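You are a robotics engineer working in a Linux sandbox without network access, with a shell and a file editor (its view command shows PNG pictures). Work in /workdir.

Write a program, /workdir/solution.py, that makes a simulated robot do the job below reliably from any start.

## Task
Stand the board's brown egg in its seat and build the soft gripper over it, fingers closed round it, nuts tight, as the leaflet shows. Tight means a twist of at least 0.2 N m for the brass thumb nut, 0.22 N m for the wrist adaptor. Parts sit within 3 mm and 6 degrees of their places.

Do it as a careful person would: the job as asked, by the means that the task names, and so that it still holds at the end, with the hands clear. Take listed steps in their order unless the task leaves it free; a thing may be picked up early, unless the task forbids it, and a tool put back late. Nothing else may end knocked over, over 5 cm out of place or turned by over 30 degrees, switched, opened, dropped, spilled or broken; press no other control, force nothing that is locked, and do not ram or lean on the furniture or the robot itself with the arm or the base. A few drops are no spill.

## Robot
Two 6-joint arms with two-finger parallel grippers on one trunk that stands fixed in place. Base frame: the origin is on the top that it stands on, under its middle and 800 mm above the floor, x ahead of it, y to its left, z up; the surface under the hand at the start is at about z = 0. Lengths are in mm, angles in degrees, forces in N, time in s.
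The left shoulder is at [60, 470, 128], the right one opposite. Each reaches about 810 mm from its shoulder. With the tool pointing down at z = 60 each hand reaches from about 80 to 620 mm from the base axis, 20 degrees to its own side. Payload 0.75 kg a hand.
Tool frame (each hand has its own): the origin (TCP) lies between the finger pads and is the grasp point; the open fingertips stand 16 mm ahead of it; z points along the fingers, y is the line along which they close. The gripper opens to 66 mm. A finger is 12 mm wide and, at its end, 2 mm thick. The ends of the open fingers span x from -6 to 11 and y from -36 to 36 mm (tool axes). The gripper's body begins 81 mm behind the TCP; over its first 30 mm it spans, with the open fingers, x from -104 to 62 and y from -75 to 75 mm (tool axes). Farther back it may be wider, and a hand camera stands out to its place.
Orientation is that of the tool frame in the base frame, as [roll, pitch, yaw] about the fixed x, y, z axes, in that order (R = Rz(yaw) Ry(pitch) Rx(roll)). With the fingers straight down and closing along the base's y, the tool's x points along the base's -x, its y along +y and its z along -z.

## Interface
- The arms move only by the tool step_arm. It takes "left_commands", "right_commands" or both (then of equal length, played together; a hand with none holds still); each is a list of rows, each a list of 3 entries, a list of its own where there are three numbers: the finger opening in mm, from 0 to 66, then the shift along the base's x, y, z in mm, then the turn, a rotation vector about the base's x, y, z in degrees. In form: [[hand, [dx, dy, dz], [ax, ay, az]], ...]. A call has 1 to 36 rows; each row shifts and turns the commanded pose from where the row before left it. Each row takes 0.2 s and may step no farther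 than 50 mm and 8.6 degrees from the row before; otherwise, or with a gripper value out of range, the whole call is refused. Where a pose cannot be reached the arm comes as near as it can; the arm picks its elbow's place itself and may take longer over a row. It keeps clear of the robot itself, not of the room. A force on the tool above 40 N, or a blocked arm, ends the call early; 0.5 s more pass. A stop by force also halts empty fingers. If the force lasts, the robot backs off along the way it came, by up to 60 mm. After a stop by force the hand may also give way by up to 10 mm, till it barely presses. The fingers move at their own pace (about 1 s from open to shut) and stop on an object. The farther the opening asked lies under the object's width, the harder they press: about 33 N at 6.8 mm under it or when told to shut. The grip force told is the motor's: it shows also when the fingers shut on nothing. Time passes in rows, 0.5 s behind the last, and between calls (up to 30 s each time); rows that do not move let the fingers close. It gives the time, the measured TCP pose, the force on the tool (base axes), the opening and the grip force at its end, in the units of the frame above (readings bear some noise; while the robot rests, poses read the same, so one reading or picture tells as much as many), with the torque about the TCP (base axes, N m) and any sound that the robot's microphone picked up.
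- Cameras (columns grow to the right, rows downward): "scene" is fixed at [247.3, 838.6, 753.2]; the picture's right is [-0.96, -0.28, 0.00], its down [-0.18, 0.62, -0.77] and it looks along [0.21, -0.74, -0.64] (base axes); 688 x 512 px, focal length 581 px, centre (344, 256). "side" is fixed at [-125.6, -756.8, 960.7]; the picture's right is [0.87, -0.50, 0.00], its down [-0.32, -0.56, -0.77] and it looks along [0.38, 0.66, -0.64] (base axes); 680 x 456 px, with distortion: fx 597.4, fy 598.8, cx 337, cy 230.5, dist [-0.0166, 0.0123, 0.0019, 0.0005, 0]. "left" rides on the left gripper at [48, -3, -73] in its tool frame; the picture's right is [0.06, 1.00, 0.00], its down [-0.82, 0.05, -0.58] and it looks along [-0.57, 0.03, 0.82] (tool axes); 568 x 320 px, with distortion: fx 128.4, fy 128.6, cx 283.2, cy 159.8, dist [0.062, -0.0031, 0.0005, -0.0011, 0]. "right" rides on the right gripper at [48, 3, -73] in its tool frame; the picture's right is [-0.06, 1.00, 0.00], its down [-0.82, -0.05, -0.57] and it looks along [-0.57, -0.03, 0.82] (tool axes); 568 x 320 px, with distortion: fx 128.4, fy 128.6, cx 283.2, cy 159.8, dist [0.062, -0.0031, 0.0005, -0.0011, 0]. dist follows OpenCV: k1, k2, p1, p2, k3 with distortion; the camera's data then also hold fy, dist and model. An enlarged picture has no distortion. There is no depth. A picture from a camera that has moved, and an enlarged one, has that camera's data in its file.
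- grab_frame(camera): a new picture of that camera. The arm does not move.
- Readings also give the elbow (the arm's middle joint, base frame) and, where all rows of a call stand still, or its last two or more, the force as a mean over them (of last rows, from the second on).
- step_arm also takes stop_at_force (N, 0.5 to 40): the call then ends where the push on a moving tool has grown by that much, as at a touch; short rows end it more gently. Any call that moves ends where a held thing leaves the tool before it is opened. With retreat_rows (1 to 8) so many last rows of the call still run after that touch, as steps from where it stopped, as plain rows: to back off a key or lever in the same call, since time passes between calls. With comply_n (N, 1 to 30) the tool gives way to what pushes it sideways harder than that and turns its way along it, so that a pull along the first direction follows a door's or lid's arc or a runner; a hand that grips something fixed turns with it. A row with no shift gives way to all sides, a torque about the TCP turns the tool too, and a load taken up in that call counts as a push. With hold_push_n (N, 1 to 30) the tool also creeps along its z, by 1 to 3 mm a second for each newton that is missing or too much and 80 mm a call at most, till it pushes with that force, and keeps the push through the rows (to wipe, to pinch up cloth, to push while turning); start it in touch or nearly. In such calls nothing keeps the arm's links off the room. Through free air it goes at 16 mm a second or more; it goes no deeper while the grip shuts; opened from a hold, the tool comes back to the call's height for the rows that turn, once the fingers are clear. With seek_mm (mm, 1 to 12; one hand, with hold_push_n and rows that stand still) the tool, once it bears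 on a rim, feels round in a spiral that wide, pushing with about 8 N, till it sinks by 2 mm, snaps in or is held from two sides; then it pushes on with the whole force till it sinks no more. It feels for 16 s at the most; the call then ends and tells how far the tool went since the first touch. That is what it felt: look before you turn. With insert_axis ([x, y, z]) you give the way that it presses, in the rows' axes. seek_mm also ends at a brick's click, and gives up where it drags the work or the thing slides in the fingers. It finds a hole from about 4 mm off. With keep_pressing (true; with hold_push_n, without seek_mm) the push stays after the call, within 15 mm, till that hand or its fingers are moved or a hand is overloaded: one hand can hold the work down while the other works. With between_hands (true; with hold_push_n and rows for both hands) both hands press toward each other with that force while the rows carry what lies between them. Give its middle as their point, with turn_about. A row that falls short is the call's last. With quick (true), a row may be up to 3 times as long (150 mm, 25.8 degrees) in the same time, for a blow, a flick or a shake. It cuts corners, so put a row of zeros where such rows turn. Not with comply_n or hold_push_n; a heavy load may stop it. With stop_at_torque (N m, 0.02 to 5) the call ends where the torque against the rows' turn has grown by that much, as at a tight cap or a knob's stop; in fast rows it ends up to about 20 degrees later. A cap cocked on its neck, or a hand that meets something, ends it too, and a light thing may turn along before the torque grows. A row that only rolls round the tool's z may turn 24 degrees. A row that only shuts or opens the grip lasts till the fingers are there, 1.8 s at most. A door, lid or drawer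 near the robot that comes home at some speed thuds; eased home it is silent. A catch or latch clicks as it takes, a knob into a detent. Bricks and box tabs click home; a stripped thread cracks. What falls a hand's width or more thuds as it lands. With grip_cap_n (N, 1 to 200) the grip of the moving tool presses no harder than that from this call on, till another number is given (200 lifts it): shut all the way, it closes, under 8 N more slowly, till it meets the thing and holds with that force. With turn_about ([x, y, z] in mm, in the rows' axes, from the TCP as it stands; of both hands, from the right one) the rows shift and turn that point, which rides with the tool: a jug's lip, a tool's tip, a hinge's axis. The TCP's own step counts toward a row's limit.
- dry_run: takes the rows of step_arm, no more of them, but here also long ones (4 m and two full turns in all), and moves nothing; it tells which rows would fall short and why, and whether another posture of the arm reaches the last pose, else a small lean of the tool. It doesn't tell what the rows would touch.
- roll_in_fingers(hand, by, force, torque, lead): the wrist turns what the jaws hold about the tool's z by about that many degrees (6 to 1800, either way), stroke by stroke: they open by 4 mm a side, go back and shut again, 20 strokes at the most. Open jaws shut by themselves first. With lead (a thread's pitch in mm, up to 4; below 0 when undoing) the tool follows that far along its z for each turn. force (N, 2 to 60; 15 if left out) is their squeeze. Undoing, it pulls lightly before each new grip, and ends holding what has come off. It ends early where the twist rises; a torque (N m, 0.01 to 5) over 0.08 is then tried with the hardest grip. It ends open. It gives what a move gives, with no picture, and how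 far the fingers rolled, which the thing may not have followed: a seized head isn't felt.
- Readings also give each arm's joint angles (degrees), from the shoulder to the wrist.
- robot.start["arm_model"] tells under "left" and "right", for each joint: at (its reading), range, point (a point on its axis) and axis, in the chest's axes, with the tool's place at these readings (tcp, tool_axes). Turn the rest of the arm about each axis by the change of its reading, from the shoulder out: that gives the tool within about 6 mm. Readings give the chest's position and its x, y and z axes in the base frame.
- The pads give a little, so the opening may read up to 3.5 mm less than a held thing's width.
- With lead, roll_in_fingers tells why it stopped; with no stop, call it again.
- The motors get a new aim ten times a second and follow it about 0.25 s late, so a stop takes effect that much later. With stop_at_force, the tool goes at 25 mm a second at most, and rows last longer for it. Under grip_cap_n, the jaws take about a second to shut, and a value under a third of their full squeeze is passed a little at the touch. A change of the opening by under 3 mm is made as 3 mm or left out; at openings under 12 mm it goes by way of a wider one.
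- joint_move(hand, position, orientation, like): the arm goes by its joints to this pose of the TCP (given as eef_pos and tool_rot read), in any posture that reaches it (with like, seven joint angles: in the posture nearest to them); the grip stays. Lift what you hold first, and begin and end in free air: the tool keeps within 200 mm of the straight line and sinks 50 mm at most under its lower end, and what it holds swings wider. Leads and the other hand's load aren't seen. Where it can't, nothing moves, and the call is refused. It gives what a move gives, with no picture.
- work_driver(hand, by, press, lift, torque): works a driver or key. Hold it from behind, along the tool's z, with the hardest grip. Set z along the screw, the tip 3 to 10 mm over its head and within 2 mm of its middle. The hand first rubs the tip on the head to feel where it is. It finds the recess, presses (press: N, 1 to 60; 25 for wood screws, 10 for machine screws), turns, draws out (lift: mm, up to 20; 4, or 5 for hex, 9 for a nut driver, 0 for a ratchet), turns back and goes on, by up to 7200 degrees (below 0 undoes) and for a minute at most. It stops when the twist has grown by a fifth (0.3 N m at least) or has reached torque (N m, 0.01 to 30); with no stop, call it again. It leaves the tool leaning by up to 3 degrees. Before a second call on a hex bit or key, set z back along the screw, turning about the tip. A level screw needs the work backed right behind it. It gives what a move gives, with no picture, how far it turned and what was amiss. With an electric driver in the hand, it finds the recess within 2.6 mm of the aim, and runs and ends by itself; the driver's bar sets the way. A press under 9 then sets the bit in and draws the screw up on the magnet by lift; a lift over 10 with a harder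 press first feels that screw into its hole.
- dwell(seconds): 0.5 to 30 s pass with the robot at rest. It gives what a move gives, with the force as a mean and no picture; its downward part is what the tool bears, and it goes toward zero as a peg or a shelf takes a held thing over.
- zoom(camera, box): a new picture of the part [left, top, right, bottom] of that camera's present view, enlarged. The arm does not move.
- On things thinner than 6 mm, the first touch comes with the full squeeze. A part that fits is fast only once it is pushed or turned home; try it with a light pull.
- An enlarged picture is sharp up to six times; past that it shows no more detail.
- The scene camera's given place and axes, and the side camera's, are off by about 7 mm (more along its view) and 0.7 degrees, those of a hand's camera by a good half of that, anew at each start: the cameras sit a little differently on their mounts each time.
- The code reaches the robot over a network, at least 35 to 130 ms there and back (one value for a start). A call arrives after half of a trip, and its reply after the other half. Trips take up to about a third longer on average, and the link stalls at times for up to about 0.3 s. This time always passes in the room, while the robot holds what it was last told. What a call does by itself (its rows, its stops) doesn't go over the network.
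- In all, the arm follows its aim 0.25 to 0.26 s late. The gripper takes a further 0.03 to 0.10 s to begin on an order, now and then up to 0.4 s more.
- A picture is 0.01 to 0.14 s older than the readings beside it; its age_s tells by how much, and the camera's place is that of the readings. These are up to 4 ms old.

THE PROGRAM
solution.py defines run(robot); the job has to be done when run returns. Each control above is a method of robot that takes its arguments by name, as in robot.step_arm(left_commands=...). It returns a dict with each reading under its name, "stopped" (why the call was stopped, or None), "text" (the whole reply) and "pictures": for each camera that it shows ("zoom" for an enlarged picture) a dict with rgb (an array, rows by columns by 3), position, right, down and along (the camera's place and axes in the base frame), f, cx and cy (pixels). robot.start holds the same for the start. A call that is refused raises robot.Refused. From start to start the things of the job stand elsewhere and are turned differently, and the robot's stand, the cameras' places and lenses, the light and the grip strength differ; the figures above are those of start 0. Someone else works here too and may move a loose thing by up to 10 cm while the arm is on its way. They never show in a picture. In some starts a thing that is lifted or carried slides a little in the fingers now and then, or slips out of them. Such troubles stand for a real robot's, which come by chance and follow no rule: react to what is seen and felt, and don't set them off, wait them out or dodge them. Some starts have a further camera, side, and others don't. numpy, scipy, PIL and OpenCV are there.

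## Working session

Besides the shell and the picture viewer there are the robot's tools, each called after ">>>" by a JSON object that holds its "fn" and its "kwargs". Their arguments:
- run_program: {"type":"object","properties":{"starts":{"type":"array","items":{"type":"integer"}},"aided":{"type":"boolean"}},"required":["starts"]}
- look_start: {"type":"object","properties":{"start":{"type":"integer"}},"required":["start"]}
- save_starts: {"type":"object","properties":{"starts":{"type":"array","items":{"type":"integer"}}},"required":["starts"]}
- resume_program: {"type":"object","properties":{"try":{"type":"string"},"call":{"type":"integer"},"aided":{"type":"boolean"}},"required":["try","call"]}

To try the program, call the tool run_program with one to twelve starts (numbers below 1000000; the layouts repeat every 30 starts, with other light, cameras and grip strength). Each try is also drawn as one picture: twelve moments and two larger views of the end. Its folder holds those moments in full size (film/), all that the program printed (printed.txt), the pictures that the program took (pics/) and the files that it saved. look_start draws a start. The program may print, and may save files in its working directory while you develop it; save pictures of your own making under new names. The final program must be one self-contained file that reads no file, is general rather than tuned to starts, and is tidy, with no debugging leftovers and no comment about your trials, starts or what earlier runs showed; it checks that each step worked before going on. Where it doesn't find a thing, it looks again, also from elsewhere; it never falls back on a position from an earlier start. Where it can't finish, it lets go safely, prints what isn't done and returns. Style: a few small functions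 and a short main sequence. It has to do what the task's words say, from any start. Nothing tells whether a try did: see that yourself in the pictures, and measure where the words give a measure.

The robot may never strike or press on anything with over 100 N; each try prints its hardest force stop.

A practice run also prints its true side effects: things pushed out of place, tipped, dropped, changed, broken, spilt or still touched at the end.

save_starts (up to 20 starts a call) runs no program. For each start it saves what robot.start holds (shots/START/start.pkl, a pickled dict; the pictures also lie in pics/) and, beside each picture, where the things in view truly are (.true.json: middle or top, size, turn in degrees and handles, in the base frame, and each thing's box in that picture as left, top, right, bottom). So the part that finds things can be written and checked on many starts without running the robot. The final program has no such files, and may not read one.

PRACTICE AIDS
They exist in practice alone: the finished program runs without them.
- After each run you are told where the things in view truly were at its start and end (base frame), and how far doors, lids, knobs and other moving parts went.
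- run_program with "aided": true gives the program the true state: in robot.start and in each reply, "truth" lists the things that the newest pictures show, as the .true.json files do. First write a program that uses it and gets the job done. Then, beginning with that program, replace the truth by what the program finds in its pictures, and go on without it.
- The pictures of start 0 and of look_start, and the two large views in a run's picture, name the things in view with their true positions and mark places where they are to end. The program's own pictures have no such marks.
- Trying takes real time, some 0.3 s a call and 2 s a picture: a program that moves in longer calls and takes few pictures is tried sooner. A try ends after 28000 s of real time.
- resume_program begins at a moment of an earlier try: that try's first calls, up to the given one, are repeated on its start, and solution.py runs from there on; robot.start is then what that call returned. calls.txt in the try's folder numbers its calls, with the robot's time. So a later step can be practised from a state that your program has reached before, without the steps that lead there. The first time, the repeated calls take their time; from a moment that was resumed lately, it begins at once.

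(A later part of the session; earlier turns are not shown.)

```bash
cd /workdir; cat src/i_handling.py
```

```text
# ---------------------------------------------------------------------------------------------- handling

RACK_WAY = pose(at=np.array([(-46, 0, 3), (0, 0, 3), (0, 0, 0)]))
STEP = 7.5
BACKS = np.array([0, 8, 20, 35, 50, 75, 100, 130])


class Site(namedtuple('Site', 'base way')):
    """A place for a part, as the last of a way of poses in the frame of a thing."""

    def world(self):
        return self.base.world() @ self.way

    def axis(self):
        """The direction of the way's last stretch."""
        return unit(np.diff(self.world()[-2:, :3, 3], axis=0)[0])

    def tolerance(self):
        return np.r_[.4 + .8 * abs(self.axis() @ self.world()[-1, :3, :3]), 1.5, 1.5, 2]

    def matching(self, part):
        """The same site, turned as nearly like the part as its symmetry allows."""
        offsets = twist(inv(self.world()[-1] @ part.kind.symmetry) @ part.world())
        return Site(self.base, self.way @ part.kind.symmetry[norm(offsets[:, 3:], axis=1).argmin()])

    def gap(self, part):
        return move(self.matching(part).world()[-1], part.shape.middle) - part.centre()

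    def shortfall(self, part):
        return self.gap(part) @ self.axis()

    def misfit(self, part):
        """How far a part is from this place, in mm and in degrees."""
        offset = inv(self.matching(part).world()[-1]) @ part.world()
        return norm(self.gap(part)), angle(offset[:3, 2], Z) if part.kind.round else norm(twist(offset)[3:])

    def holds(self, part):
        """Whether a part has gone so far in that it stays."""
        aside = norm(np.cross(self.gap(part), self.axis()))
        return -9 < self.shortfall(part) < part.kind.caught and aside < 4 and self.misfit(part)[1] < 20


def backed(tools, distance):
    """Tool poses drawn back between the fingers' own line and straight up."""
    y, z = tools[..., :3, 1], tools[..., :3, 2]
    return frame(np.eye(3), np.multiply.outer(distance, unit(Z - y * y[..., 2:] - z))) @ tools


def standoffs(arm, tools, clearance, least):
    """From how far back the tool poses are best approached, and at what cost."""
    backs, costs, tight = np.zeros(len(tools)), np.full(len(tools), np.inf), np.zeros(len(tools))
    left = np.arange(len(tools))
    for back in BACKS:
        q = arm.joints(backed(tools[left], back))
        left, q = left[leeway(q) > 1], q[leeway(q) > 1]
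        room = clearance(q)
        tight[left] = np.maximum(tight[left], (2 + .1 * back) / (abs(room) + .5) + 8 / (leeway(q) + 2))
        free = (room > 15) & (back >= least)
        backs[left[free]], costs[left[free]] = back, tight[left[free]] + back / 100
        left = left[~free & (room > .3 + .03 * back)]
    return backs, costs


def reach(cell, arm, part, T, grips, opening, slack=0):
    """Standoffs and costs of these grips on the part if it lay at T, for each of its like turns."""
    tools = combine(T @ part.kind.symmetry, grips)
    found, usable = np.full((2, len(tools)), np.inf), tools[:, 2, 2] < .3
    clearance = cell.clearance(arm, opening, [part], [(part.shape, T)], laden=False)
    found[:, usable] = standoffs(arm, tools[usable], lambda q: clearance(q) + slack, 50)
    return found.reshape(2, -1, len(grips))


def way_costs(cell, arm, part, way, grips, opening, slack=0):
    """The same costs for a part that is led along a way of poses, and taken or let go at the last."""
    costs = reach(cell, arm, part, way[-1], grips, opening, slack)[1]
    clearance = cell.clearance(arm, part.kind.width, [part], laden=False)
    for T in way[:-1]:
        tools = combine(T @ part.kind.symmetry, grips)[np.isfinite(costs).ravel()]
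        costs[np.isfinite(costs)] += .5 * standoffs(arm, tools, lambda q: clearance(q) + slack, 0)[1]
    return costs


def rack_sites(cell, part):
    """The free slots of the rack, for a finger that faces either way."""
    others = [inv(cell.board.world()) @ other.world() for other in cell.parts if other is not part]
    return [Site(cell.board, RACK_WAY @ pose((0, 0, yaw), (x - yaw / 25, y, 122)))
            for x, y in RACK_SLOTS if all(norm(T[:3, 3] - (x, y, 122)) > 25 for T in others) for yaw in (0, 180)]


def board_sites(cell, part, turns):
    """Sites on free stretches of the board, for a part in any of these turns."""
    spots = move(cell.board.world(), grid(rect(-95, 130, -270, 280), 15, 9))
    others = np.vstack([move(t.world(), t.shape.points) for t in cell.things() if t is not part])
    room = norm(spots[:, None, :2] - others[others[:, 2] > BOARD_TOP + 3, :2], axis=2).min(1) - part.kind.size
    room[cell.hidden(spots, spots.mean(0) + 9000 * Z, [part])] = -1
    turns = turns @ pose(at=-part.shape.middle)
    turns = along(Z, BOARD_TOP - move(turns, part.kind.shape.points)[..., 2].min(1)) @ turns
    worth, places = np.minimum(room, 60) - .03 * norm(spots - part.centre(), axis=1) - 99 * (room < 8), []
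    while len(places) < len(turns) or len(places) < 5 * len(turns) and worth.max() > -30:
        best = spots[worth.argmax()]
        places += list(pose(at=best * (1, 1, 0)) @ turns)
        worth[norm(spots - best, axis=1) < 110] = -999
    return [Site(cell.board, inv(cell.board.world()) @ along(Z, [12, 0]) @ T) for T in places]


def resting_sites(cell, part):
    """Sites where a part would lie still, to be taken up anew."""
    if part.kind.shape is FINGER:
        return rack_sites(cell, part)
    lying = about(Z, np.arange(0, 360, 45)) @ about(Y, 90)
    return board_sites(cell, part, np.r_[pose()[None], lying] if part.kind.round else about(Z, np.arange(0, 120, 20)))


def way_in(cell, part, site):
    """The poses that lead to where a part is: along its slot or pin if it is in one, in its own frame."""
    for other in [site] + rack_sites(cell, part) * (part.kind.shape is FINGER):
        way = other.world()[:, :3, 3]
        if norm(other.gap(part)) < min(norm(way[0] - way[-1]) + 15, 30):
            return inv(part.world()) @ pose(at=way - way[-1]) @ part.world()
    return pose()[None]


def plan(cell, part, site, detour):
    """The cost, the arm and grip to take a part with, and the site to take it to next."""
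    kind = part.kind
    sites = [Site(part, way_in(cell, part, site)), site] + (resting_sites(cell, part) if detour else [])
    costs = np.array([[way_costs(cell, arm, part, other.world(), kind.grips, kind.ajar if other is site else kind.gape)
                       for arm in cell.arms] for other in sites])
    ends, own = costs.min(2), kind.costs + 2 * kind.grips[:, 2, 2] + 5 + 2 * cell.whim(2, len(kind.grips))
    hops = (ends[:, None] + ends + own).reshape(len(sites), len(sites), -1)
    total, after = dijkstra(hops.min(2), indices=1, return_predecessors=True)
    after = max(after[0], 1)
    side, k = divmod(hops[0, after].argmin(), len(kind.grips))
    return total[0], cell.arms[side], kind.symmetry[costs[0, side, :, k].argmin()] @ kind.grips[k], sites[after]


def easiest(cell, parts, site):
    """The part that is easiest to bring to a site, with its plan."""
    for detour in (False, True):
        best = min([(*plan(cell, part, site, detour), part) for part in parts], key=lambda option: option[0])
        if best[0] < (np.inf if detour else 16):
            return best[1:]
    raise Setback(f'no hand gets at the {parts[0].kind.name}')


def approach(cell, part, arm, grip, fast=False):
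    """Brings the open fingers round a part, at this pose of the tool in the part's frame. A loose part must show."""
    back = reach(cell, arm, part, part.world(), grip[None], part.kind.gape)[0, 0, 0] or 50
    arm.opening = part.kind.gape
    cell.go(arm, arm.joints(backed(part.world() @ grip, back)))
    stops = [back] + [stop for stop in (45, 18) if stop < back - 15] + [0]
    for stop, after in zip(stops, stops[1:]):
        view = cell.look(arm, part.centre(), part.kind.size + 14)
        if cell.observe(part, view, .53, NUDGED) is False and not fast:
            raise Setback(f'the {part.kind.name} is not where it was')
        arm.glide(inv(grip), *backed(part.world() @ grip, [stop, after]) @ inv(grip))
    return back


def pinch(part, arm, grip):
    arm.settle(inv(grip), part.world(), np.array([1, 1, 1, 2, 2, 2]), 5)
    arm.set_jaws(0, part.kind.squeeze)
    arm.girth = part.kind.girth(grip)
    if not arm.gripping() or arm.width > arm.girth + 2:
        raise Setback(f'the fingers missed the {part.kind.name}')


def pick(cell, part, arm, grip):
    """Takes hold of a part. Tells how far to draw back with it."""
    part.sure = False
    back = approach(cell, part, arm, grip)
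    pinch(part, arm, grip)
    cell.belief.adopt(part, arm)
    part.local[1, 3] -= move(part.local, move(grip, PINCH))[1]
    arm.load, part.sure = cell.belief.reset(part, part.drift(1)), True
    return back


def draw_out(cell, arm, site, back=40):
    """Takes the held part out of where it lies."""
    part = arm.load
    way = part.world() @ way_in(cell, part, site)[::-1]
    for start, goal in zip(way, way[1:]):
        arm.glide(part.local, start, goal, 8)
    arm.glide(pose(), arm.world(), backed(arm.world(), back), 20)
    check_load(cell, arm)


def check_load(cell, arm, view=None):
    """Sees how the held part lies in the fingers. Soft parts are squashed between them."""
    part, kind = arm.load, arm.load.kind
    if kind.soft:
        share = (arm.width + .3 + min(kind.squeeze / 33, 1)) / arm.girth
        part.shape = Squashed(kind.shape, part.local[1, :3], np.clip(share, .7, 1))
    view = view or cell.snap(arm.camera, part.centre(), kind.size + 10)
    if not arm.gripping() or cell.observe(part, view, .5, (.2, 2, 5)) is False and part.sure:
        part.sure = False
        raise Setback(f'the {kind.name} has slipped')


def bring(cell, arm, site):
    """Carries the held part to the last stretch of a site's way. Gives the site, turned to suit the hand."""
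    part, grip = arm.load, inv(arm.load.local)
    costs = way_costs(cell, arm, part, site.world(), grip[None], part.kind.ajar, slack=3)
    if np.isinf(costs.min()):
        raise Setback(f'the {part.kind.name} lies wrongly in the fingers')
    site = Site(site.base, site.way @ part.kind.symmetry[costs.argmin()])
    tool = site.world()[0] @ grip
    back = standoffs(arm, tool[None], cell.clearance(arm), 20 * (len(site.way) < 3))[0][0]
    back = back or 60 * (len(site.way) < 3)
    cell.go(arm, arm.joints(backed(tool, back)))
    for k in range(2):
        cell.bearings(cell.snap(arm.camera))
        watch(cell, arm, site)
        way = site.world() @ inv(part.local)
        way = np.r_[backed(way[0], [back, 15, 0] if len(way) < 3 else [back, 0]), way[1:-1]] @ part.local
        arm.glide(part.local, *way[k:k + 2])
    return site


def watch(cell, arm, site, camera=None):
    """Looks at the held part and at the place that it is to go to. Tells whether that place was seen."""
    part = arm.load
    ends = np.array([part.centre(), move(site.world()[-1], part.shape.middle)])
    view = cell.snap(camera or arm.camera, ends.mean(0), norm(ends[0] - ends[1]) / 2 + part.kind.size + 8)
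    if camera is None:
        check_load(cell, arm, view)
        return cell.review(view, site.base)
    return cell.review(view, site.base) and cell.observe(part, view, .62)


def let_go(cell, arm, part):
    """Opens the fingers, and draws them back without brushing the part."""
    tool = arm.world()
    roomy = cell.clearance(arm, part.kind.gape, [part])(arm.q) > 2
    arm.set_jaws(part.kind.gape if roomy else part.kind.ajar)
    arm.glide(pose(), tool, backed(tool, 6), 3.5)
    back = standoffs(arm, tool[None], cell.clearance(arm, without=[part]), 50)[0][0] or 60
    arm.glide(pose(), *backed(tool, [6, back]), 15)


def release(cell, arm, parent):
    """Leaves the held part on a thing."""
    part, arm.load = arm.load, None
    part.shape, part.sure = part.kind.shape, False
    cell.belief.adopt(part, parent)
    cell.belief.jolt(part, 2)
    let_go(cell, arm, part)


def put_down(cell, arm, site):
    """Leaves the held part at a resting site."""
    part, site = arm.load, bring(cell, arm, site)
    goal = site.world()[-1]
    arm.glide(part.local, part.world(), pose(at=2 * Z) @ goal, 6)
    arm.settle(part.local, goal, np.array([1, 1, .7, 2, 2, 2]), 3)
    release(cell, arm, site.base)
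    part.sure = len(site.way) == len(RACK_WAY)


def fetch(cell, part, site):
    """Brings a part to a site, with as many changes of grip as that needs. Gives the arm, and the site as turned."""
    if site.holds(part):
        arm, grip, *_ = easiest(cell, [part], site.matching(part))
        pick(cell, part, arm, grip)
        return arm, site.matching(part)
    for _ in range(4):
        arm, grip, stop, _ = easiest(cell, [part], site)
        draw_out(cell, arm, site, pick(cell, part, arm, grip))
        if stop is site:
            return arm, bring(cell, arm, site)
        put_down(cell, arm, stop)
        if not part.sure:
            confirm(cell, part)
    raise Setback(f'the {part.kind.name} does not come into a useful grip')


def unload(cell, arm, site):
    """Empties a hand after a setback. The part stays in its site if it is in, or else is put down."""
    part = arm.load
    arm.set_jaws(0)
    if not arm.gripping():
        arm.load = None
        return strike_off(cell, part)
    if site.holds(part):
        return release(cell, arm, site.base)
    draw_out(cell, arm, site)
    as_held = board_sites(cell, part, about(Z, np.arange(0, 360, 45)) @ frame(part.world()[:3, :3], 0 * Z))
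    for sites in (resting_sites(cell, part) * part.sure, as_held):
        costs = [way_costs(cell, arm, part, other.world(), inv(part.local)[None], part.kind.gape).min() + cell.whim()
                 for other in sites]
        if np.isfinite(costs).any():
            return put_down(cell, arm, sites[np.argmin(costs)])
    raise Setback(f'there is no room for the {part.kind.name}')


# ---------------------------------------------------------------------------------------------- fitting

def align(cell, arm, site, helpers=()):
    """Looks and corrects till the held part stands exactly before the last stretch of its way."""
    for k in range(3):
        if not watch(cell, arm, site):
            cell.bearings(cell.snap(arm.camera))
        for camera in helpers:
            watch(cell, arm, site, camera)
        if k and abs(arm.error(arm.load.local, site.world()[-2]) / site.tolerance()).max() < 1.3:
            return
        arm.settle(arm.load.local, site.world()[-2], site.tolerance())


def enter(arm, site, depth=5.5):
    """Feeds the held part forward, keeping it on its line. Tells whether it got that deep."""
    start, axis, aim = site.world()[-2], site.axis(), 0
    for _ in range(12):
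        sunk = (arm.load.world() - start)[:3, 3] @ axis
        if sunk > depth:
            return True
        aim = min(max(aim, sunk) + 1.5, sunk + np.clip((4 - arm.bearing(axis)) / 2, -1, 3.5))
        arm.correct(arm.load.local, pose(at=aim * axis) @ start, site.tolerance())
    return False


def insert(cell, arm, site, forces=(3,)):
    """Pushes the held part home along its way, feeling for the opening if it bears on a rim."""
    part = arm.load
    for _ in range(3):
        if not site.holds(part):
            align(cell, arm, site)
            if not enter(arm, site):
                arm.feel(site.axis(), 3, 3)
        for force in forces:
            arm.press(site.axis(), force + 2 * min(cell.mishaps, 3))
        arm.steer(arm.q[None])
        cell.belief.jolt(site.base)
        watch(cell, arm, site)
        if site.holds(part):
            return
        arm.glide(part.local, part.world(), site.world()[-2], 5)
    raise Setback(f'the {part.kind.name} does not go home')


def nestle(cell, arm, site):
    """Stands the egg in its seat."""
    align(cell, arm, site)
    for share in (.4, .7, 1):
        arm.correct(arm.load.local, site.world()[0] @ along(Z, -10 * share), site.tolerance())
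    arm.press(-Z, 2)


def slide(cell, arm, site):
    """Slides a finger into its slot. The stand gives way to a push, so only the pictures tell how it goes."""
    part = arm.load
    for height in (0, .8, -.8, 1.5, -1.5):
        if not site.holds(part):
            mouth = Site(site.base, site.way @ along(Z, height))
            align(cell, arm, mouth, cell.fixed)
            enter(arm, mouth, 7)
        left, stalls = site.shortfall(part), 0
        while stalls < 2:
            for stride in np.linspace(0, min(left + 1, 8), 3)[1:]:
                arm.steer(arm.line(site.world()[-1] @ along(X, left - stride))[2::2])
            cell.belief.jolt(site.base, 3)
            for camera in cell.fixed + [None]:
                watch(cell, arm, site, camera)
            before, left = left, site.shortfall(part)
            if left < 1:
                return
            stalls += before - left < stride / 3
        if left < 2.5:
            return
        arm.glide(part.local, part.world(), site.world()[-2], 5)
        cell.belief.jolt(site.base, 3)
    raise Setback('the finger does not go into its slot')


def best_stroke(cell, arm, part):
    """The best clockwise stroke of a hand round a threaded part: its worth, and the grips along it."""
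    clearance, options = cell.clearance(arm, part.kind.gape, [part]), []
    for lean in (0, -10, 10, -17, 17, -24, 24, -32, 32, -40, 40):
        grip = pose((0, 180 - lean, 0), part.kind.waist * Z) @ pose(at=(not lean) * 2 * X - PINCH)
        grips = about(Z, -np.arange(0, 720, STEP)) @ grip
        q = arm.joints(part.world() @ grips)
        good = (leeway(q) > 3) & (clearance(q) > 3) & (abs(q - np.roll(q, 1, 0)).max(1) < 25)
        run = 0
        for k in range(len(q)):
            run = min(run + 1, 41) * good[k]
            options.append(((run - 1) / (1 + (lean / 17) ** 2), grips[k + 1 - run:k + 1]))
    return max(options, key=lambda option: option[0])


def wind(arm, held, axis, degrees, **options):
    """Turns a frame held by the hand clockwise about the z of another, and leads it onto that axis."""
    start = inv(axis) @ arm.world() @ held
    shares = np.linspace(0, 1, round(degrees / STEP) + 1)[1:]
    off = np.r_[start[:2, 3], .3 + degrees / 330, twist(swing(Z, start[:3, 2]))[3:]]
    path = axis @ untwist(-np.outer(shares, off)) @ pivot(start[:3, 3], about(Z, -degrees * shares)) @ start
    return arm.steer(arm.joints(path @ inv(held)), **options)


def tighten(arm, axis, torque):
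    """Turns on in small steps till the twist is high enough. Tells whether it got so."""
    for k in range(8):
        arm.send(arm.joints(axis @ about(Z, [-2]) @ inv(axis) @ arm.world()))
        if arm.torque[2] > torque or k > 1 and arm.torque[2] < .15:
            break
    return arm.torque[2] > torque


def screw(cell, part):
    """Runs a threaded part down to its place and tightens it."""
    cell.belief.reset(part, spread(.3, .3, 1.5, 1, 1, 0))
    (_, grips), arm = max([(best_stroke(cell, arm, part), arm) for arm in cell.arms], key=lambda o: o[0][0])
    stroke, home = STEP * (len(grips) - 1), inv(cell.board.world()) @ part.world()
    k = standoffs(arm, part.world() @ grips, cell.clearance(arm, part.kind.gape), 50)[1].argmin()
    approach(cell, part, arm, grips[k], fast=True)
    for _ in range(int(4500 / stroke)):
        arm.opening = part.kind.gape
        arm.steer(arm.joints(part.world() @ grips[:k + 1:2][::-1]), wait=1, rest=1, quick=True)
        view = cell.snap(arm.camera, part.centre(), 50)
        cell.review(view)
        cell.observe(part, view, .55)
        pinch(part, arm, grips[0])
        axis = part.world()
        held, k = inv(arm.world()) @ axis, len(grips) - 1
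        axis[:2, 3] += np.clip((cell.board.world() @ home - axis)[:2, 3] / 3, -1, 1)
        for share in np.array_split(range(k), k // 13 + 1):
            if wind(arm, held, axis, STEP * len(share), stop_at_torque=.12) and tighten(arm, axis, .33):
                return let_go(cell, arm, part)
        part.local = part.local @ along(Z, -1.1 * stroke / 360)
        cell.belief.loosen(part, spread(.1, .1, .4, .2, .2, 0))
        cell.belief.jolt(part.parent, .6)
    raise Setback(f'the {part.kind.name} does not get tight')
```

```bash
cd /workdir; cat src/j_job.py; cat dev/hooks.py dev/r_job.py dev/mock.py dev/sum.sh dev/mo.py
```

```text
# ----------------------------------------------------------------------------------------------- the job

TRIES = 8


def look_round(cell, centre, reach):
    """Surveys the ground round a point, and adds the parts found there."""
    search(cell, cell.survey(spots_near(cell, centre, reach, 30) + 8 * Z), spots_near(cell, centre, reach, 4))


def begin(cell):
    cell.find_station()
    for slot in RACK_SLOTS:
        Part(cell, KINDS['finger'], cell.board.world() @ pose(at=(*slot, 122))).sure = True
    for arm in cell.arms:
        cell.go(arm, PARKED)
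    look_round(cell, cell.board.world()[:3, 3], 400)
    cell.begun = True


def loose_parts(cell, kind):
    """The parts of a kind that are still to be fitted. If none is known, they are looked for."""
    for centre, reach in [(place, 130) for other, place in cell.refuted if other is kind][-1:] + [
            (cell.board.world()[:3, 3], 520), (None, None)]:
        parts = [part for part in cell.parts if part.kind is kind and not part.placed]
        if kind.shape is EGG:
            parts = [egg for egg in parts if norm(egg.local[:2, 3] - SPARE_EGG) > 35]
        if parts:
            return parts
        if reach:
            look_round(cell, centre, reach)
    raise Setback(f'no {kind.name} is to be seen')


def choose(cell, kind, site):
    """The part to fit next: one that has got to the site already, or else the easiest."""
    parts = loose_parts(cell, kind)
    parts = [part for part in parts if norm(site.gap(part)) < 30] or parts
    part = easiest(cell, parts, site)[-1] if len(parts) > 1 else parts[0]
    if not part.sure:
        confirm(cell, part)
    return part


def assume_in(cell, part, site):
    """Takes a part to be on the line of its site, as far in as it was felt to go."""
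    T = pose(at=-max(site.shortfall(part), 0) * site.axis()) @ site.world()[-1]
    part.parent, part.local, part.sure = site.base, inv(site.base.world()) @ T, False
    cell.belief.reset(part, part.kind.doubt(1.5, 2.5))


def inspect(cell, part, site):
    """Makes sure, from several sides if need be, that a part sits in its place."""
    arm, views, seen = max(cell.arms, key=lambda arm: effort(arm.q, PARKED)), [], []
    for _ in range(4):
        centre, radius = part.centre(), part.kind.size + 25
        views.append(cell.examine(centre, radius, views, [part]) if views else cell.look(arm, centre, radius))
        cell.review(views[-1], site.base)
        if cell.observe(part, views[-1], .57, NUDGED):
            seen.append(views[-1])
            allowed = (1.2, 3) if len(views) < 2 else (2, 4.5) if cell.mishaps < 2 else (2.7, 5.5)
            if np.less(site.misfit(part), allowed).all() and endwise(part, seen) > 5:
                return
    raise Setback(f'the {part.kind.name} does not sit right')


def recover(cell, site):
    """Leaves both hands empty and clear after a setback, and finds board and stand again."""
    cell.regain()
    for arm in cell.arms:
        if arm.load is not None:
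            unload(cell, arm, site)
        elif cell.clearance(arm)(arm.q) < 10:
            arm.set_jaws(max(arm.width + 8, arm.opening))
            arm.glide(pose(), arm.world(), backed(arm.world(), 45), 10)


def fit(cell, name, base, way, skill, finish=None, **options):
    """Fits one part and checks it. A threaded part is set on by the skill, and then finished."""
    site = Site(base, way)
    for cell.mishaps in range(TRIES):
        try:
            if cell.mishaps:
                recover(cell, site)
            part = choose(cell, KINDS[name], site)
            if not (finish and site.holds(part)):
                arm, turned_site = fetch(cell, part, site)
                skill(cell, arm, turned_site, **options)
                release(cell, arm, base)
            assume_in(cell, part, site)
            if finish:
                finish(cell, part)
            inspect(cell, part, site)
            part.placed = True
            return part
        except Setback as trouble:
            print(f'Once more: {trouble}.')
    recover(cell, site)
    raise Setback(f'the {name} is not fitted')


def build(cell):
    stand = cell.stand
    fit(cell, 'seat', stand, along(Z, [25, 12]), insert)
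    fit(cell, 'egg', stand, along(Z, [38, 31.7]), nestle)
    palm = fit(cell, 'palm', stand, along(Z, [177, 152]), insert)
    for post in POSTS:
        fit(cell, 'nut', stand, pose(at=(*post, 0)) @ along(Z, [177, 160]), insert, screw, forces=[2])
    slot = pose(at=np.array([(90, 0, 8.7), (69, 0, 8.7), (40, 0, 8.7)]))
    fingers = [fit(cell, 'finger', palm, about(Z, bearing) @ slot, slide) for bearing in (180, 60, -60)]
    for finger in fingers:
        fit(cell, 'ring', finger, along(Z, [38, 16]), insert, forces=[7, 15])
    fit(cell, 'manifold', palm, about(Z, 60) @ along(Z, [61, 32.5]), insert, forces=[4, 12])
    adaptor = fit(cell, 'adaptor', palm, along(Z, [61, 44.5]), insert, screw, forces=[2])
    fit(cell, 'coupling', adaptor, along(Z, [48, 33]), insert, forces=[7, 16])


def run(robot):
    cell = Cell(robot)
    try:
        begin(cell)
        build(cell)
    except Setback as trouble:
        print(f'Not finished: {trouble}, and the leaflet\'s later steps are not done.')
    for arm in cell.arms:
        cell.go(arm, PARKED)
# ---- development aids
import pickle, os, time as _time
def overlay(view, items, scale=1, colour=(0,255,0)):
    im = cv2.resize(view.rgb, None, fx=scale, fy=scale, interpolation=cv2.INTER_CUBIC)
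    for k,(shape, T, owner) in enumerate(items):
        uv = np.round((view.marks(shape, T, owner).pixels + .5) * scale - .5).astype(int)
        im[uv[:,1].clip(0,im.shape[0]-1), uv[:,0].clip(0,im.shape[1]-1)] = colour[k] if isinstance(colour,list) else colour
    return im
class Fake:
    def __init__(s, start): s.start = start
import sys, io
_G = globals()
class _P(pickle.Pickler):
    def persistent_id(s, o):
        if isinstance(o, Shape):
            for k, v in _G.items():
                if v is o and k.isupper(): return k
        if type(o).__name__ == 'Kind':
            return 'KIND:' + o.name
        if o is _G.get('_ROBOT', _P): return 'ROBOT'
class _U(pickle.Unpickler):
    def persistent_load(s, k):
        if k.startswith('KIND:'): return KINDS[k[5:]]
        return _G.get('_ROBOT') if k == 'ROBOT' else _G[k]
    def find_class(s, m, n):
        if m == 'SOL': return _G[n]
        return super().find_class(m, n)
def _vget(s):
    d = dict(s.__dict__); d['image'] = None; d['maps'] = {}; d['rgb'] = cv2.imencode('.png', s.rgb)[1]; return d
def _vset(s, d):
    s.__dict__.update(d); s.rgb = cv2.imdecode(s.rgb, 1); s.image = cv2.GaussianBlur(np.sqrt(s.rgb.astype(np.float32) + 4) * 16, (0, 0), .8)
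View.__getstate__, View.__setstate__ = _vget, _vset
import types
_M = sys.modules['SOL'] = types.ModuleType('SOL')
for _k, _v in list(_G.items()):
    if isinstance(_v, type) and _v.__module__ in (View.__module__, 'SOL') and not _k.startswith('_'):
        setattr(_M, _k, _v)
for _v in list(vars(_M).values()):
    if isinstance(_v, type): _v.__module__ = 'SOL'
def save(obj, name):
    with open(name, 'wb') as f: _P(f).dump(obj)
def load(name):
    with open(name, 'rb') as f: return _U(f).load()
np.set_printoptions(suppress=True, linewidth=190, precision=1)
_LOG = []
def log(*a):
    if not _LOG: _LOG.append(open('log.txt', 'a'))
    _LOG[0].write(' '.join(map(str, a)) + '\n'); _LOG[0].flush()
WALL = {}; _T0 = _time.time()
class Spy:
    """Counts calls and keeps the last reply."""
    def __init__(s, robot, n=0): s.r, s.n, s.start, s.Refused, s.last, s.time = robot, n, robot.start, robot.Refused, None, 0
    def __getattr__(s, k):
        def call(**kw):
            t = _time.time(); r = getattr(s.r, k)(**kw); w = WALL.setdefault(k, [0, 0, 0]); w[0] += 1; w[1] += _time.time() - t; w[2] += r.get('time', s.time) - (s.time or r.get('time', 0)); s.n += 1; s.last = r; s.time = r.get('time', s.time)
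            return r
        return call
_send = Arm.send
def _spied_send(s, path, *a, **k):
    q0 = s.q.copy(); r = _send(s, path, *a, **k); goal = np.reshape(path, (-1, 6))[-1]
    if r or abs(goal - s.q).max() > 4.5 or _G.get('VERBOSE', 0) > 2:
        log('   send', s.robot.n, s.name, len(np.reshape(path, (-1, 6))), 'rows from', q0, 'to', goal, 'miss', s.q - goal, 'F', s.force, r, s.robot.last['text'][:400].replace('\n', ' | ') if abs(goal - s.q).max() > 5 else '')
    return r
Arm.send = _spied_send
def shot(view, things, tag=''):
    im = overlay(view, [(t.shape, t.world(), t) for t in things], colour=[(255,0,255)] * (len(things) - 1) + [(0,255,0)])
    n = _G['_ROBOT'].n
    os.makedirs('o', exist_ok=True); cv2.imwrite('o/%04d_%s.jpg' % (n, tag), im[..., ::-1])
_observe = Cell.observe
def _spied_observe(s, thing, view, least=.5):
    D = s.belief.doubt(thing, view.camera); d = np.sqrt(np.diag(D).clip(0))
    r = _observe(s, thing, view, least)
    if _G.get('_ROBOT') is not None:
        name = thing.kind.name if hasattr(thing, 'kind') else 'stand' if thing is s.stand else 'board' if thing is s.board else 'station' if thing is s.station else 'jaws'
        f = _G['_FIT']; minor = name in ('station', 'jaws')
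        if (f.seen > 0 or hasattr(thing, 'kind') and not thing.placed) and (_G.get('VERBOSE', 0) > minor or not r and not minor): log('   see', s.robot.n, view.camera.name, name, r, 'score %.2f seen %d sur %.0f' % (f.score, f.seen, surprise(f, D)), 'step', f.step, 'doubt', d)
        if f.seen > 0 and not minor and (name not in ('stand', 'board') or not r) or _G.get('VERBOSE', 0) > 1 and name == 'station': shot(view, [t for t in s.things() if t is not thing and name != 'station' and _G.get('VERBOSE')] + [thing], name + ('' if r else '_NO'))
    return r
Cell.observe = _spied_observe
_track = track
def track(*a, **k):
    _G['_FIT'] = _track(*a, **k); return _G['_FIT']
def _wrap(name, show=None):
    f = _G[name]
    def g(*a, **k):
        r = _G['_ROBOT']; n, t = r.n, _time.process_time()
        part = [x.kind.name for x in a if isinstance(x, Part)]
        try: out = f(*a, **k)
        except Setback as e:
            log(name, *part, 'calls %d-%d' % (n, r.n), 'SETBACK', e)
            if isinstance(a[0], Cell) and not os.path.exists('ck_%d.pkl' % r.n): save((a[0], None), 'ck_%d.pkl' % r.n)
            raise
        log(name, *part, 'calls %d-%d t %.0f cpu %.1f' % (n, r.n, r.time, _time.process_time() - t), show(out, *a) if show else '')
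        return out
    _G[name] = g
def _where(c, p): return '%s tilt %.0f' % (move(inv(c.board.world()), p.centre()), angle(p.world()[:3, 2], Z))
def spy_on():
    _wrap('confirm', lambda o, c, p: _where(c, p))
    _wrap('easiest', lambda o, c, p, w: '%s %s %s theta %.0f tilt %.0f rest %s' % (o[3].kind.name, _where(c, o[3]), o[0].name, angle(o[1][:3, 2], -Z), angle((o[3].world() @ o[1])[:3, 2], -Z), None if o[2] is w else twist(o[2].way[-1])))
    for n in ('put_down', 'insert', 'slide', 'nestle', 'screw', 'inspect'): _wrap(n)
    _wrap('pick', lambda o, c, p, a, g: 'back %d width %.1f off %s' % (o, a.width, twist(p.local @ g)))
    _wrap('bring'); _wrap('release')
    _wrap('look_round', lambda o, c, *a: '; '.join(p.kind.name + ' ' + _where(c, p) for p in c.parts[3:] if not p.placed))
def checkpoint(c, extra=None):
    save((c, extra), 'ck_%d.pkl' % c.robot.n); log('CHECKPOINT', c.robot.n, 't %.0f wall %.0f cpu %.0f' % (c.robot.time, _time.time() - _T0, _time.process_time()), {k: [round(x) for x in v] for k, v in WALL.items()})
def start(robot):
    """A fresh cell, or the one named in dev/resume.txt."""
    path = open('/workdir/dev/resume.txt').read().split()
    robot = _G['_ROBOT'] = Spy(robot); spy_on()
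    if 'pictures' in robot.start and robot.start.get('time', 1) == 0:
        c = _G['CELL'] = Cell(robot); begin(c); checkpoint(c); return c, None
    robot.n = int(path[1]); c, extra = load('/workdir/runs/%s/ck_%s.pkl' % tuple(path))
    c.begun = True; _G['CELL'] = c
    for a in c.arms: a.strain = getattr(a, 'strain', a.lag)
    for p in c.parts:
        if not isinstance(p.shape, Squashed): p.shape = p.kind.shape
        if not hasattr(p, 'sure'): p.sure, p.way_in = (True, RACK_WAY) if p.kind.name == 'finger' else (False, pose()[None])
    return c, extra
def state(arm, goal=None, tag=''):
    e = twist(inv(goal) @ arm.world() @ arm.load.local) if goal is not None else twist(arm.world())
    log('   ', tag, arm.robot.n, 'err', e, 'F', arm.force, 'T', arm.torque.round(2).tolist(), 'w %.1f' % arm.width, arm.robot.last.get('stopped'))
def first(c, name): return [p for p in c.parts if p.kind.name == name and not p.placed]

_snap = Cell.snap
def _spied_snap(s, camera, centre=None, radius=None):
    v = _snap(s, camera, centre, radius)
    if _G.get('RECORD') is not None:
        RECORD.append(dict(n=s.robot.n, camera=camera.name, view=v, q=[a.q.copy() for a in s.arms], width=[a.width for a in s.arms], whole=centre is None))
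    return v
Cell.snap = _spied_snap

_press = Arm.push
def _spied_press(s, axis, force, *a, **k):
    before, t = s.world(), s.robot.time
    r = _press(s, axis, force, *a, **k); seek = k; L = s.robot.last
    log('    press', s.robot.n, force, seek, 'went', (s.world() - before)[:3, 3], 'err', twist(inv(_G['GOAL']) @ s.load.world()) if s.load and 'GOAL' in _G else '', 'F', s.force, 'mean', L.get(s.name + '_mean force'), 'w %.1f t %.1f' % (s.width, s.robot.time - t), (r or '')[17:110])
    return r
Arm.push = _spied_press
_align = align
def align(cell, arm, site, *a, **k):
    n = cell.robot.n; _align(cell, arm, site, *a, **k); _G['GOAL'] = site.world()[-1]
    log('    align %d-%d' % (n, cell.robot.n), arm.error(arm.load.local, site.world()[-2]), 'doubt', np.sqrt(np.diag(cell.belief.doubt(arm.load, site.base)).clip(0)))
_watch, _misfit, _fit = watch, misfit, fit
def watch(cell, arm, site, camera=None):
    r = _watch(cell, arm, site, camera)
    if arm.load.kind.name == 'finger': log('    watch', cell.robot.n, camera and camera.name, r, arm.error(arm.load.local, site.world()[-1]), 'F', arm.force, 'stand', twist(cell.stand.local))
    return r
def misfit(part, goal):
    r = _misfit(part, goal); log('    misfit %.1f mm %.1f deg' % r, twist(inv(goal) @ part.local), 'doubt', np.sqrt(np.diag(CELL.belief.doubt(part, part.parent)).clip(0))); return r
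def fit(cell, name, base, way, *a, **k):
    count = _G.setdefault('COUNT', {}); count[name] = count.get(name, 0) + 1
    done = [p for p in cell.parts if p.placed and p.kind.name == name]
    if name in _G.get('SKIP', ()): return
    if len(done) >= count[name]:
        return min(done, key=lambda p: norm((inv(base.world()) @ p.world())[:2, 3] - way[-1][:2, 3]))
    log('FIT', name, count[name]); r = _fit(cell, name, base, way, *a, **k); checkpoint(cell); return r
def report(c, part, base, goal):
    e = twist(inv(base.world() @ goal) @ part.world())
    log('  REPORT', part.kind.name, e[:3], 'tilt %.1f' % angle((base.world() @ goal)[:3, 2], part.world()[:3, 2]), 'turn', e[3:], 'doubt', np.sqrt(np.diag(c.belief.doubt(part, base)).clip(0)))
def view_from(c, folder, k):
    import json, glob
    f = glob.glob('/workdir/runs/%s/pics/%03d_*.png' % (folder, k))[0]
    p = json.load(open(f[:-3] + 'json')); p['rgb'] = cv2.imread(f)[..., ::-1].copy(); v = View(p)
    best = None
    for arm in c.arms:
        q = joint_angles(arm.shoulder, arm.side, v.told @ inv(arm.camera.mounts[0]))
        if arm.name in p.get('camera', p.get('of', 'left')): arm.q = q; return c.stamp(v, arm.camera)

_enter = enter
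def enter(arm, site, *a, **k):
    start, axis = site.world()[-2], site.axis()
    c0 = arm.correct; trail = []
    def spy(*a, **k):
        r = c0(*a, **k); e = twist(inv(start) @ arm.load.world()); trail.append('%.1f,%.1f,%.1f|%.0f' % (*e[:3], arm.bearing(axis))); return r
    arm.correct = spy
    try: r = _enter(arm, site, *a, **k)
    finally: del arm.correct
    log('    enter', r, '  '.join(trail)); return r

_wind, _tighten, _best = wind, tighten, best_stroke
_TRAIL = []
def _tq(arm, S):
    e = (inv(S) @ arm.world() @ pose(at=PINCH))[:3, 3]
    return '[%.1f,%.1f,%.1f F%.0f,%.0f,%.0f T%.2f/%.2f w%.1f]' % (*e, *arm.force, -arm.torque @ arm.reading[:3, 2], arm.torque[2], arm.width)
def wind(arm, held, axis, *a, **k):
    c = _G['CELL']; S = c.board.world() @ _G['HOME'] if 'HOME' in _G else axis
    t0 = _tq(arm, axis); r = _wind(arm, held, axis, *a, **k); e = inv(axis) @ arm.world() @ held
    log('    wind', arm.robot.n, 't %.0f' % arm.robot.time, t0, '->', _tq(arm, axis), 'tilt %.1f' % angle(e[:3, 2], Z), 'stand', twist(c.stand.local)[[0, 1, 5]], 'h %.1f' % (inv(c.stand.world()) @ axis)[2, 3], (r or '')[17:70]); return r
def tighten(arm, axis, *a, **k):
    s0 = arm.send; trail = []
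    def spy(*a, **k):
        r = s0(*a, **k); trail.append(_tq(arm, axis)); return r
    arm.send = spy
    try: r = _tighten(arm, axis, *a, **k)
    finally: del arm.send
    log('    tighten', arm.robot.n, r, ' '.join(trail)); return r
def best_stroke(cell, arm, part):
    r = _best(cell, arm, part); log('    stroke', arm.name, 'worth %.1f lean %.0f angle %.0f' % (r[0], angle(r[1][0, :3, 2], -Z) if len(r[1]) else 0, STEP * (len(r[1]) - 1))); return r
def last_view(c, folder, arm):
    """The enlarged picture that was taken nearest to where the arm stands."""
    import json, glob
    at = (arm.reading @ arm.camera.mounts[0])[:3, 3]
    f = min(glob.glob('/workdir/runs/%s/pics/*zoom.json' % folder), key=lambda f: norm(json.load(open(f))['position'] - at))
    p = json.load(open(f)); p['rgb'] = cv2.imread(f[:-4] + 'png')[..., ::-1].copy()
    return c.stamp(View(p), arm.camera)
VERBOSE = 1; TRIES = 3; SKIP = ('nut',); LIMIT = 1150
class TimeUp(BaseException): pass
_print = print
def print(*a): log('PRINT', _G['_ROBOT'].n, *a)
_fit2 = fit
def fit(cell, name, base, *a, **k):
    if base is None: return
    try: return _fit2(cell, name, base, *a, **k)
    except Setback as e:
        log('FAILED', e)
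        if name == 'palm': raise
_play = Arm.play
def _limited(s, *a, **k):
    if s.robot.time > _G.setdefault('T0', s.robot.time) + LIMIT: raise TimeUp
    r = _play(s, *a, **k)
    if r and 'seek_mm' not in k and 'stop_at_torque' not in k: log('   STOP', s.robot.n, r[:200])
    return r
Arm.play = _limited
def run(robot):
    try:
        c, _ = start(robot); build(c)
    except TimeUp: log('TIME UP')
    except Setback as e: log('ENDED', e)
    except Exception:
        import traceback; log('CRASH', traceback.format_exc())
    checkpoint(CELL)
"""python3 mock.py START : runs /workdir/solution.py's logic against a perfect robot, with vision stubbed."""
import sys, os, pickle, json
st = int(sys.argv[1]); os.makedirs('/tmp/mock%d' % st, exist_ok=True); os.chdir('/tmp/mock%d' % st)
if os.path.exists('log.txt'): os.remove('log.txt')
sys.path.insert(0, '/workdir/dev')
exec(open('/workdir/solution.py').read())
from truth import truth
class Mock:
    class Refused(Exception): pass
    def __init__(s):
        s.start = pickle.load(open('/workdir/shots/%d/start.pkl' % (st % 30), 'rb')); s.r = {k: v for k, v in s.start.items() if k != 'pictures'}; s.turned = 0; s.cmd = {}
    def sag(s, arm, q):
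        _, fore, tool = links(arm.shoulder, arm.side, q + .01 * np.eye(7, 6, -1)); h = .05 * fore[..., 2, 3] + .145 * move(tool, -96 * Z)[..., 2]
        return (h[1:] - h[0]) / .01 / STIFFNESS
    def step_arm(s, **k):
        name = 'left' if 'left_commands' in k else 'right'; rows = k[name + '_commands']; arm = [a for a in CELL.arms if a.name == name][0]
        assert 1 <= len(rows) <= 36; json.dumps(k)
        lim = 3 if k.get('quick') else 1
        T = s.cmd.setdefault(name, links(arm.shoulder, arm.side, arm.q + s.sag(arm, arm.q))[2]); r = s.r = dict(s.r, stopped=None, text='')
        for o, d, a in rows:
            assert 0 <= o <= 66 and norm(d) <= 50 * lim and norm(a) <= 8.6 * lim, (o, d, a)
            T[:3, 3] += d; T[:3, :3] = pose(a)[:3, :3] @ T[:3, :3]
            if 'stop_at_torque' in k: s.turned += norm(a)
        r['time'] += .2 * len(rows) + .6; r[name + '_wrist_torque'] = [0, 0, .4 * (s.turned > 2200)]; r[name + '_wrist_force'] = [0, 0, 0]
        if 'stop_at_torque' in k and s.turned > 2200: r['stopped'] = 'torque'
        if 'hold_push_n' in k and arm.load is not None:
            ax = np.array(k['insert_axis']); T[:3, 3] += ax * ((GOAL - arm.load.world())[:3, 3] @ ax); s.turned = 0
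        q = joint_angles(arm.shoulder, arm.side, T); P = links(arm.shoulder, arm.side, q - s.sag(arm, q))[2]
        if o < 1:
            near = arm.load or min(CELL.parts, key=lambda p: norm(p.centre() - move(arm.world(), PINCH))); o = near.kind.width - 1
        r[name + '_grip_width'] = o; r[name + '_eef_pos'] = P[:3, 3]; r[name + '_tool_rot'] = Rotation.from_matrix(P[:3, :3]).as_euler('xyz', degrees=True)
        return r
    def zoom(s, **k): s.r = dict(s.r, time=s.r['time'] + .3); return s.r
def snap(s, camera, centre=None, radius=None):
    if centre is not None: camera.box(centre, radius)
    s.robot.zoom(); import copy
    return s.stamp(copy.copy(camera.first), camera)
Cell.snap = snap; Cell.observe = lambda *a: True; Cell.sample_board = lambda *a: None
FRICTION = FRICTION * 1e-3
NAMES = {'egg seat': 'seat', 'test egg': 'egg', 'gripper palm': 'palm', 'seal ring': 'ring', 'air manifold': 'manifold', 'brass thumb nut': 'nut', 'wrist adaptor': 'adaptor', 'inlet coupling': 'coupling'}
o, things = truth(st)
def find_station(s):
    s.board.local = pose(at=o + 23 * Z)
    for t in (s.board, s.stand, s.station): s.belief.reset(t, spread(1, 1, 1, .1, .1, .1))
Cell.find_station = find_station
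def true_pose(kind, t):
    return about(Z, t['yaw'])[:3, :3], t
def true_pose(kind, t):
    tilt = t.get('tilt', 0)
    R = about(Z, t['yaw']) @ about(Y, tilt)
    pts = kind.shape.points
    return pose(at=np.array(t['centre'], float)) @ R @ pose(at=-(pts.min(0) + pts.max(0)) / 2)
def search(cell, views, spots):
    if len(cell.parts) > 3: return
    for t in things:
        if t['name'] in NAMES:
            kind = KINDS[NAMES[t['name']]]; Part(cell, kind, true_pose(kind, t))
def confirm(cell, part):
    views = []
    for _ in range(2): views.append(cell.examine(part.centre(), part.kind.shape.radius + 18, views, [part]))
    part.sure = True
SKIP = sys.argv[2].split(',') if len(sys.argv) > 2 else (); LIMIT = 9999; TRIES = 2
def save(*a): pass
run(Mock())
for d in /workdir/runs/$1*; do echo "== $(basename $d)"; grep -E "^(FIT|PRINT|FAILED|ENDED|TIME|CRASH|   STOP)" $d/log.txt | sed 's/Once more: //; s/^FIT //; s/^PRINT/!/' | cut -c1-110 | tr '\n' ';'; echo; grep CHECKPOINT $d/log.txt | tail -1; done
import sys,glob
from mont import mont
from PIL import Image
f=sorted(glob.glob('/workdir/runs/%s/o/*.jpg'%(sys.argv[1] if 'start' in sys.argv[1] else sys.argv[1]+'*')))
if len(sys.argv)>2: f=[x for x in f if eval(sys.argv[2],{'n':int(x.split('/')[-1][:4]),'s':x})]
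f=f[-24:]
cols=3 if len(f)<=6 else 4
mont([Image.open(x).convert('RGB') for x in f],cols,scale=.9 if cols==3 else .68,labels=[x.split('/')[-1][:-4] for x in f])
```

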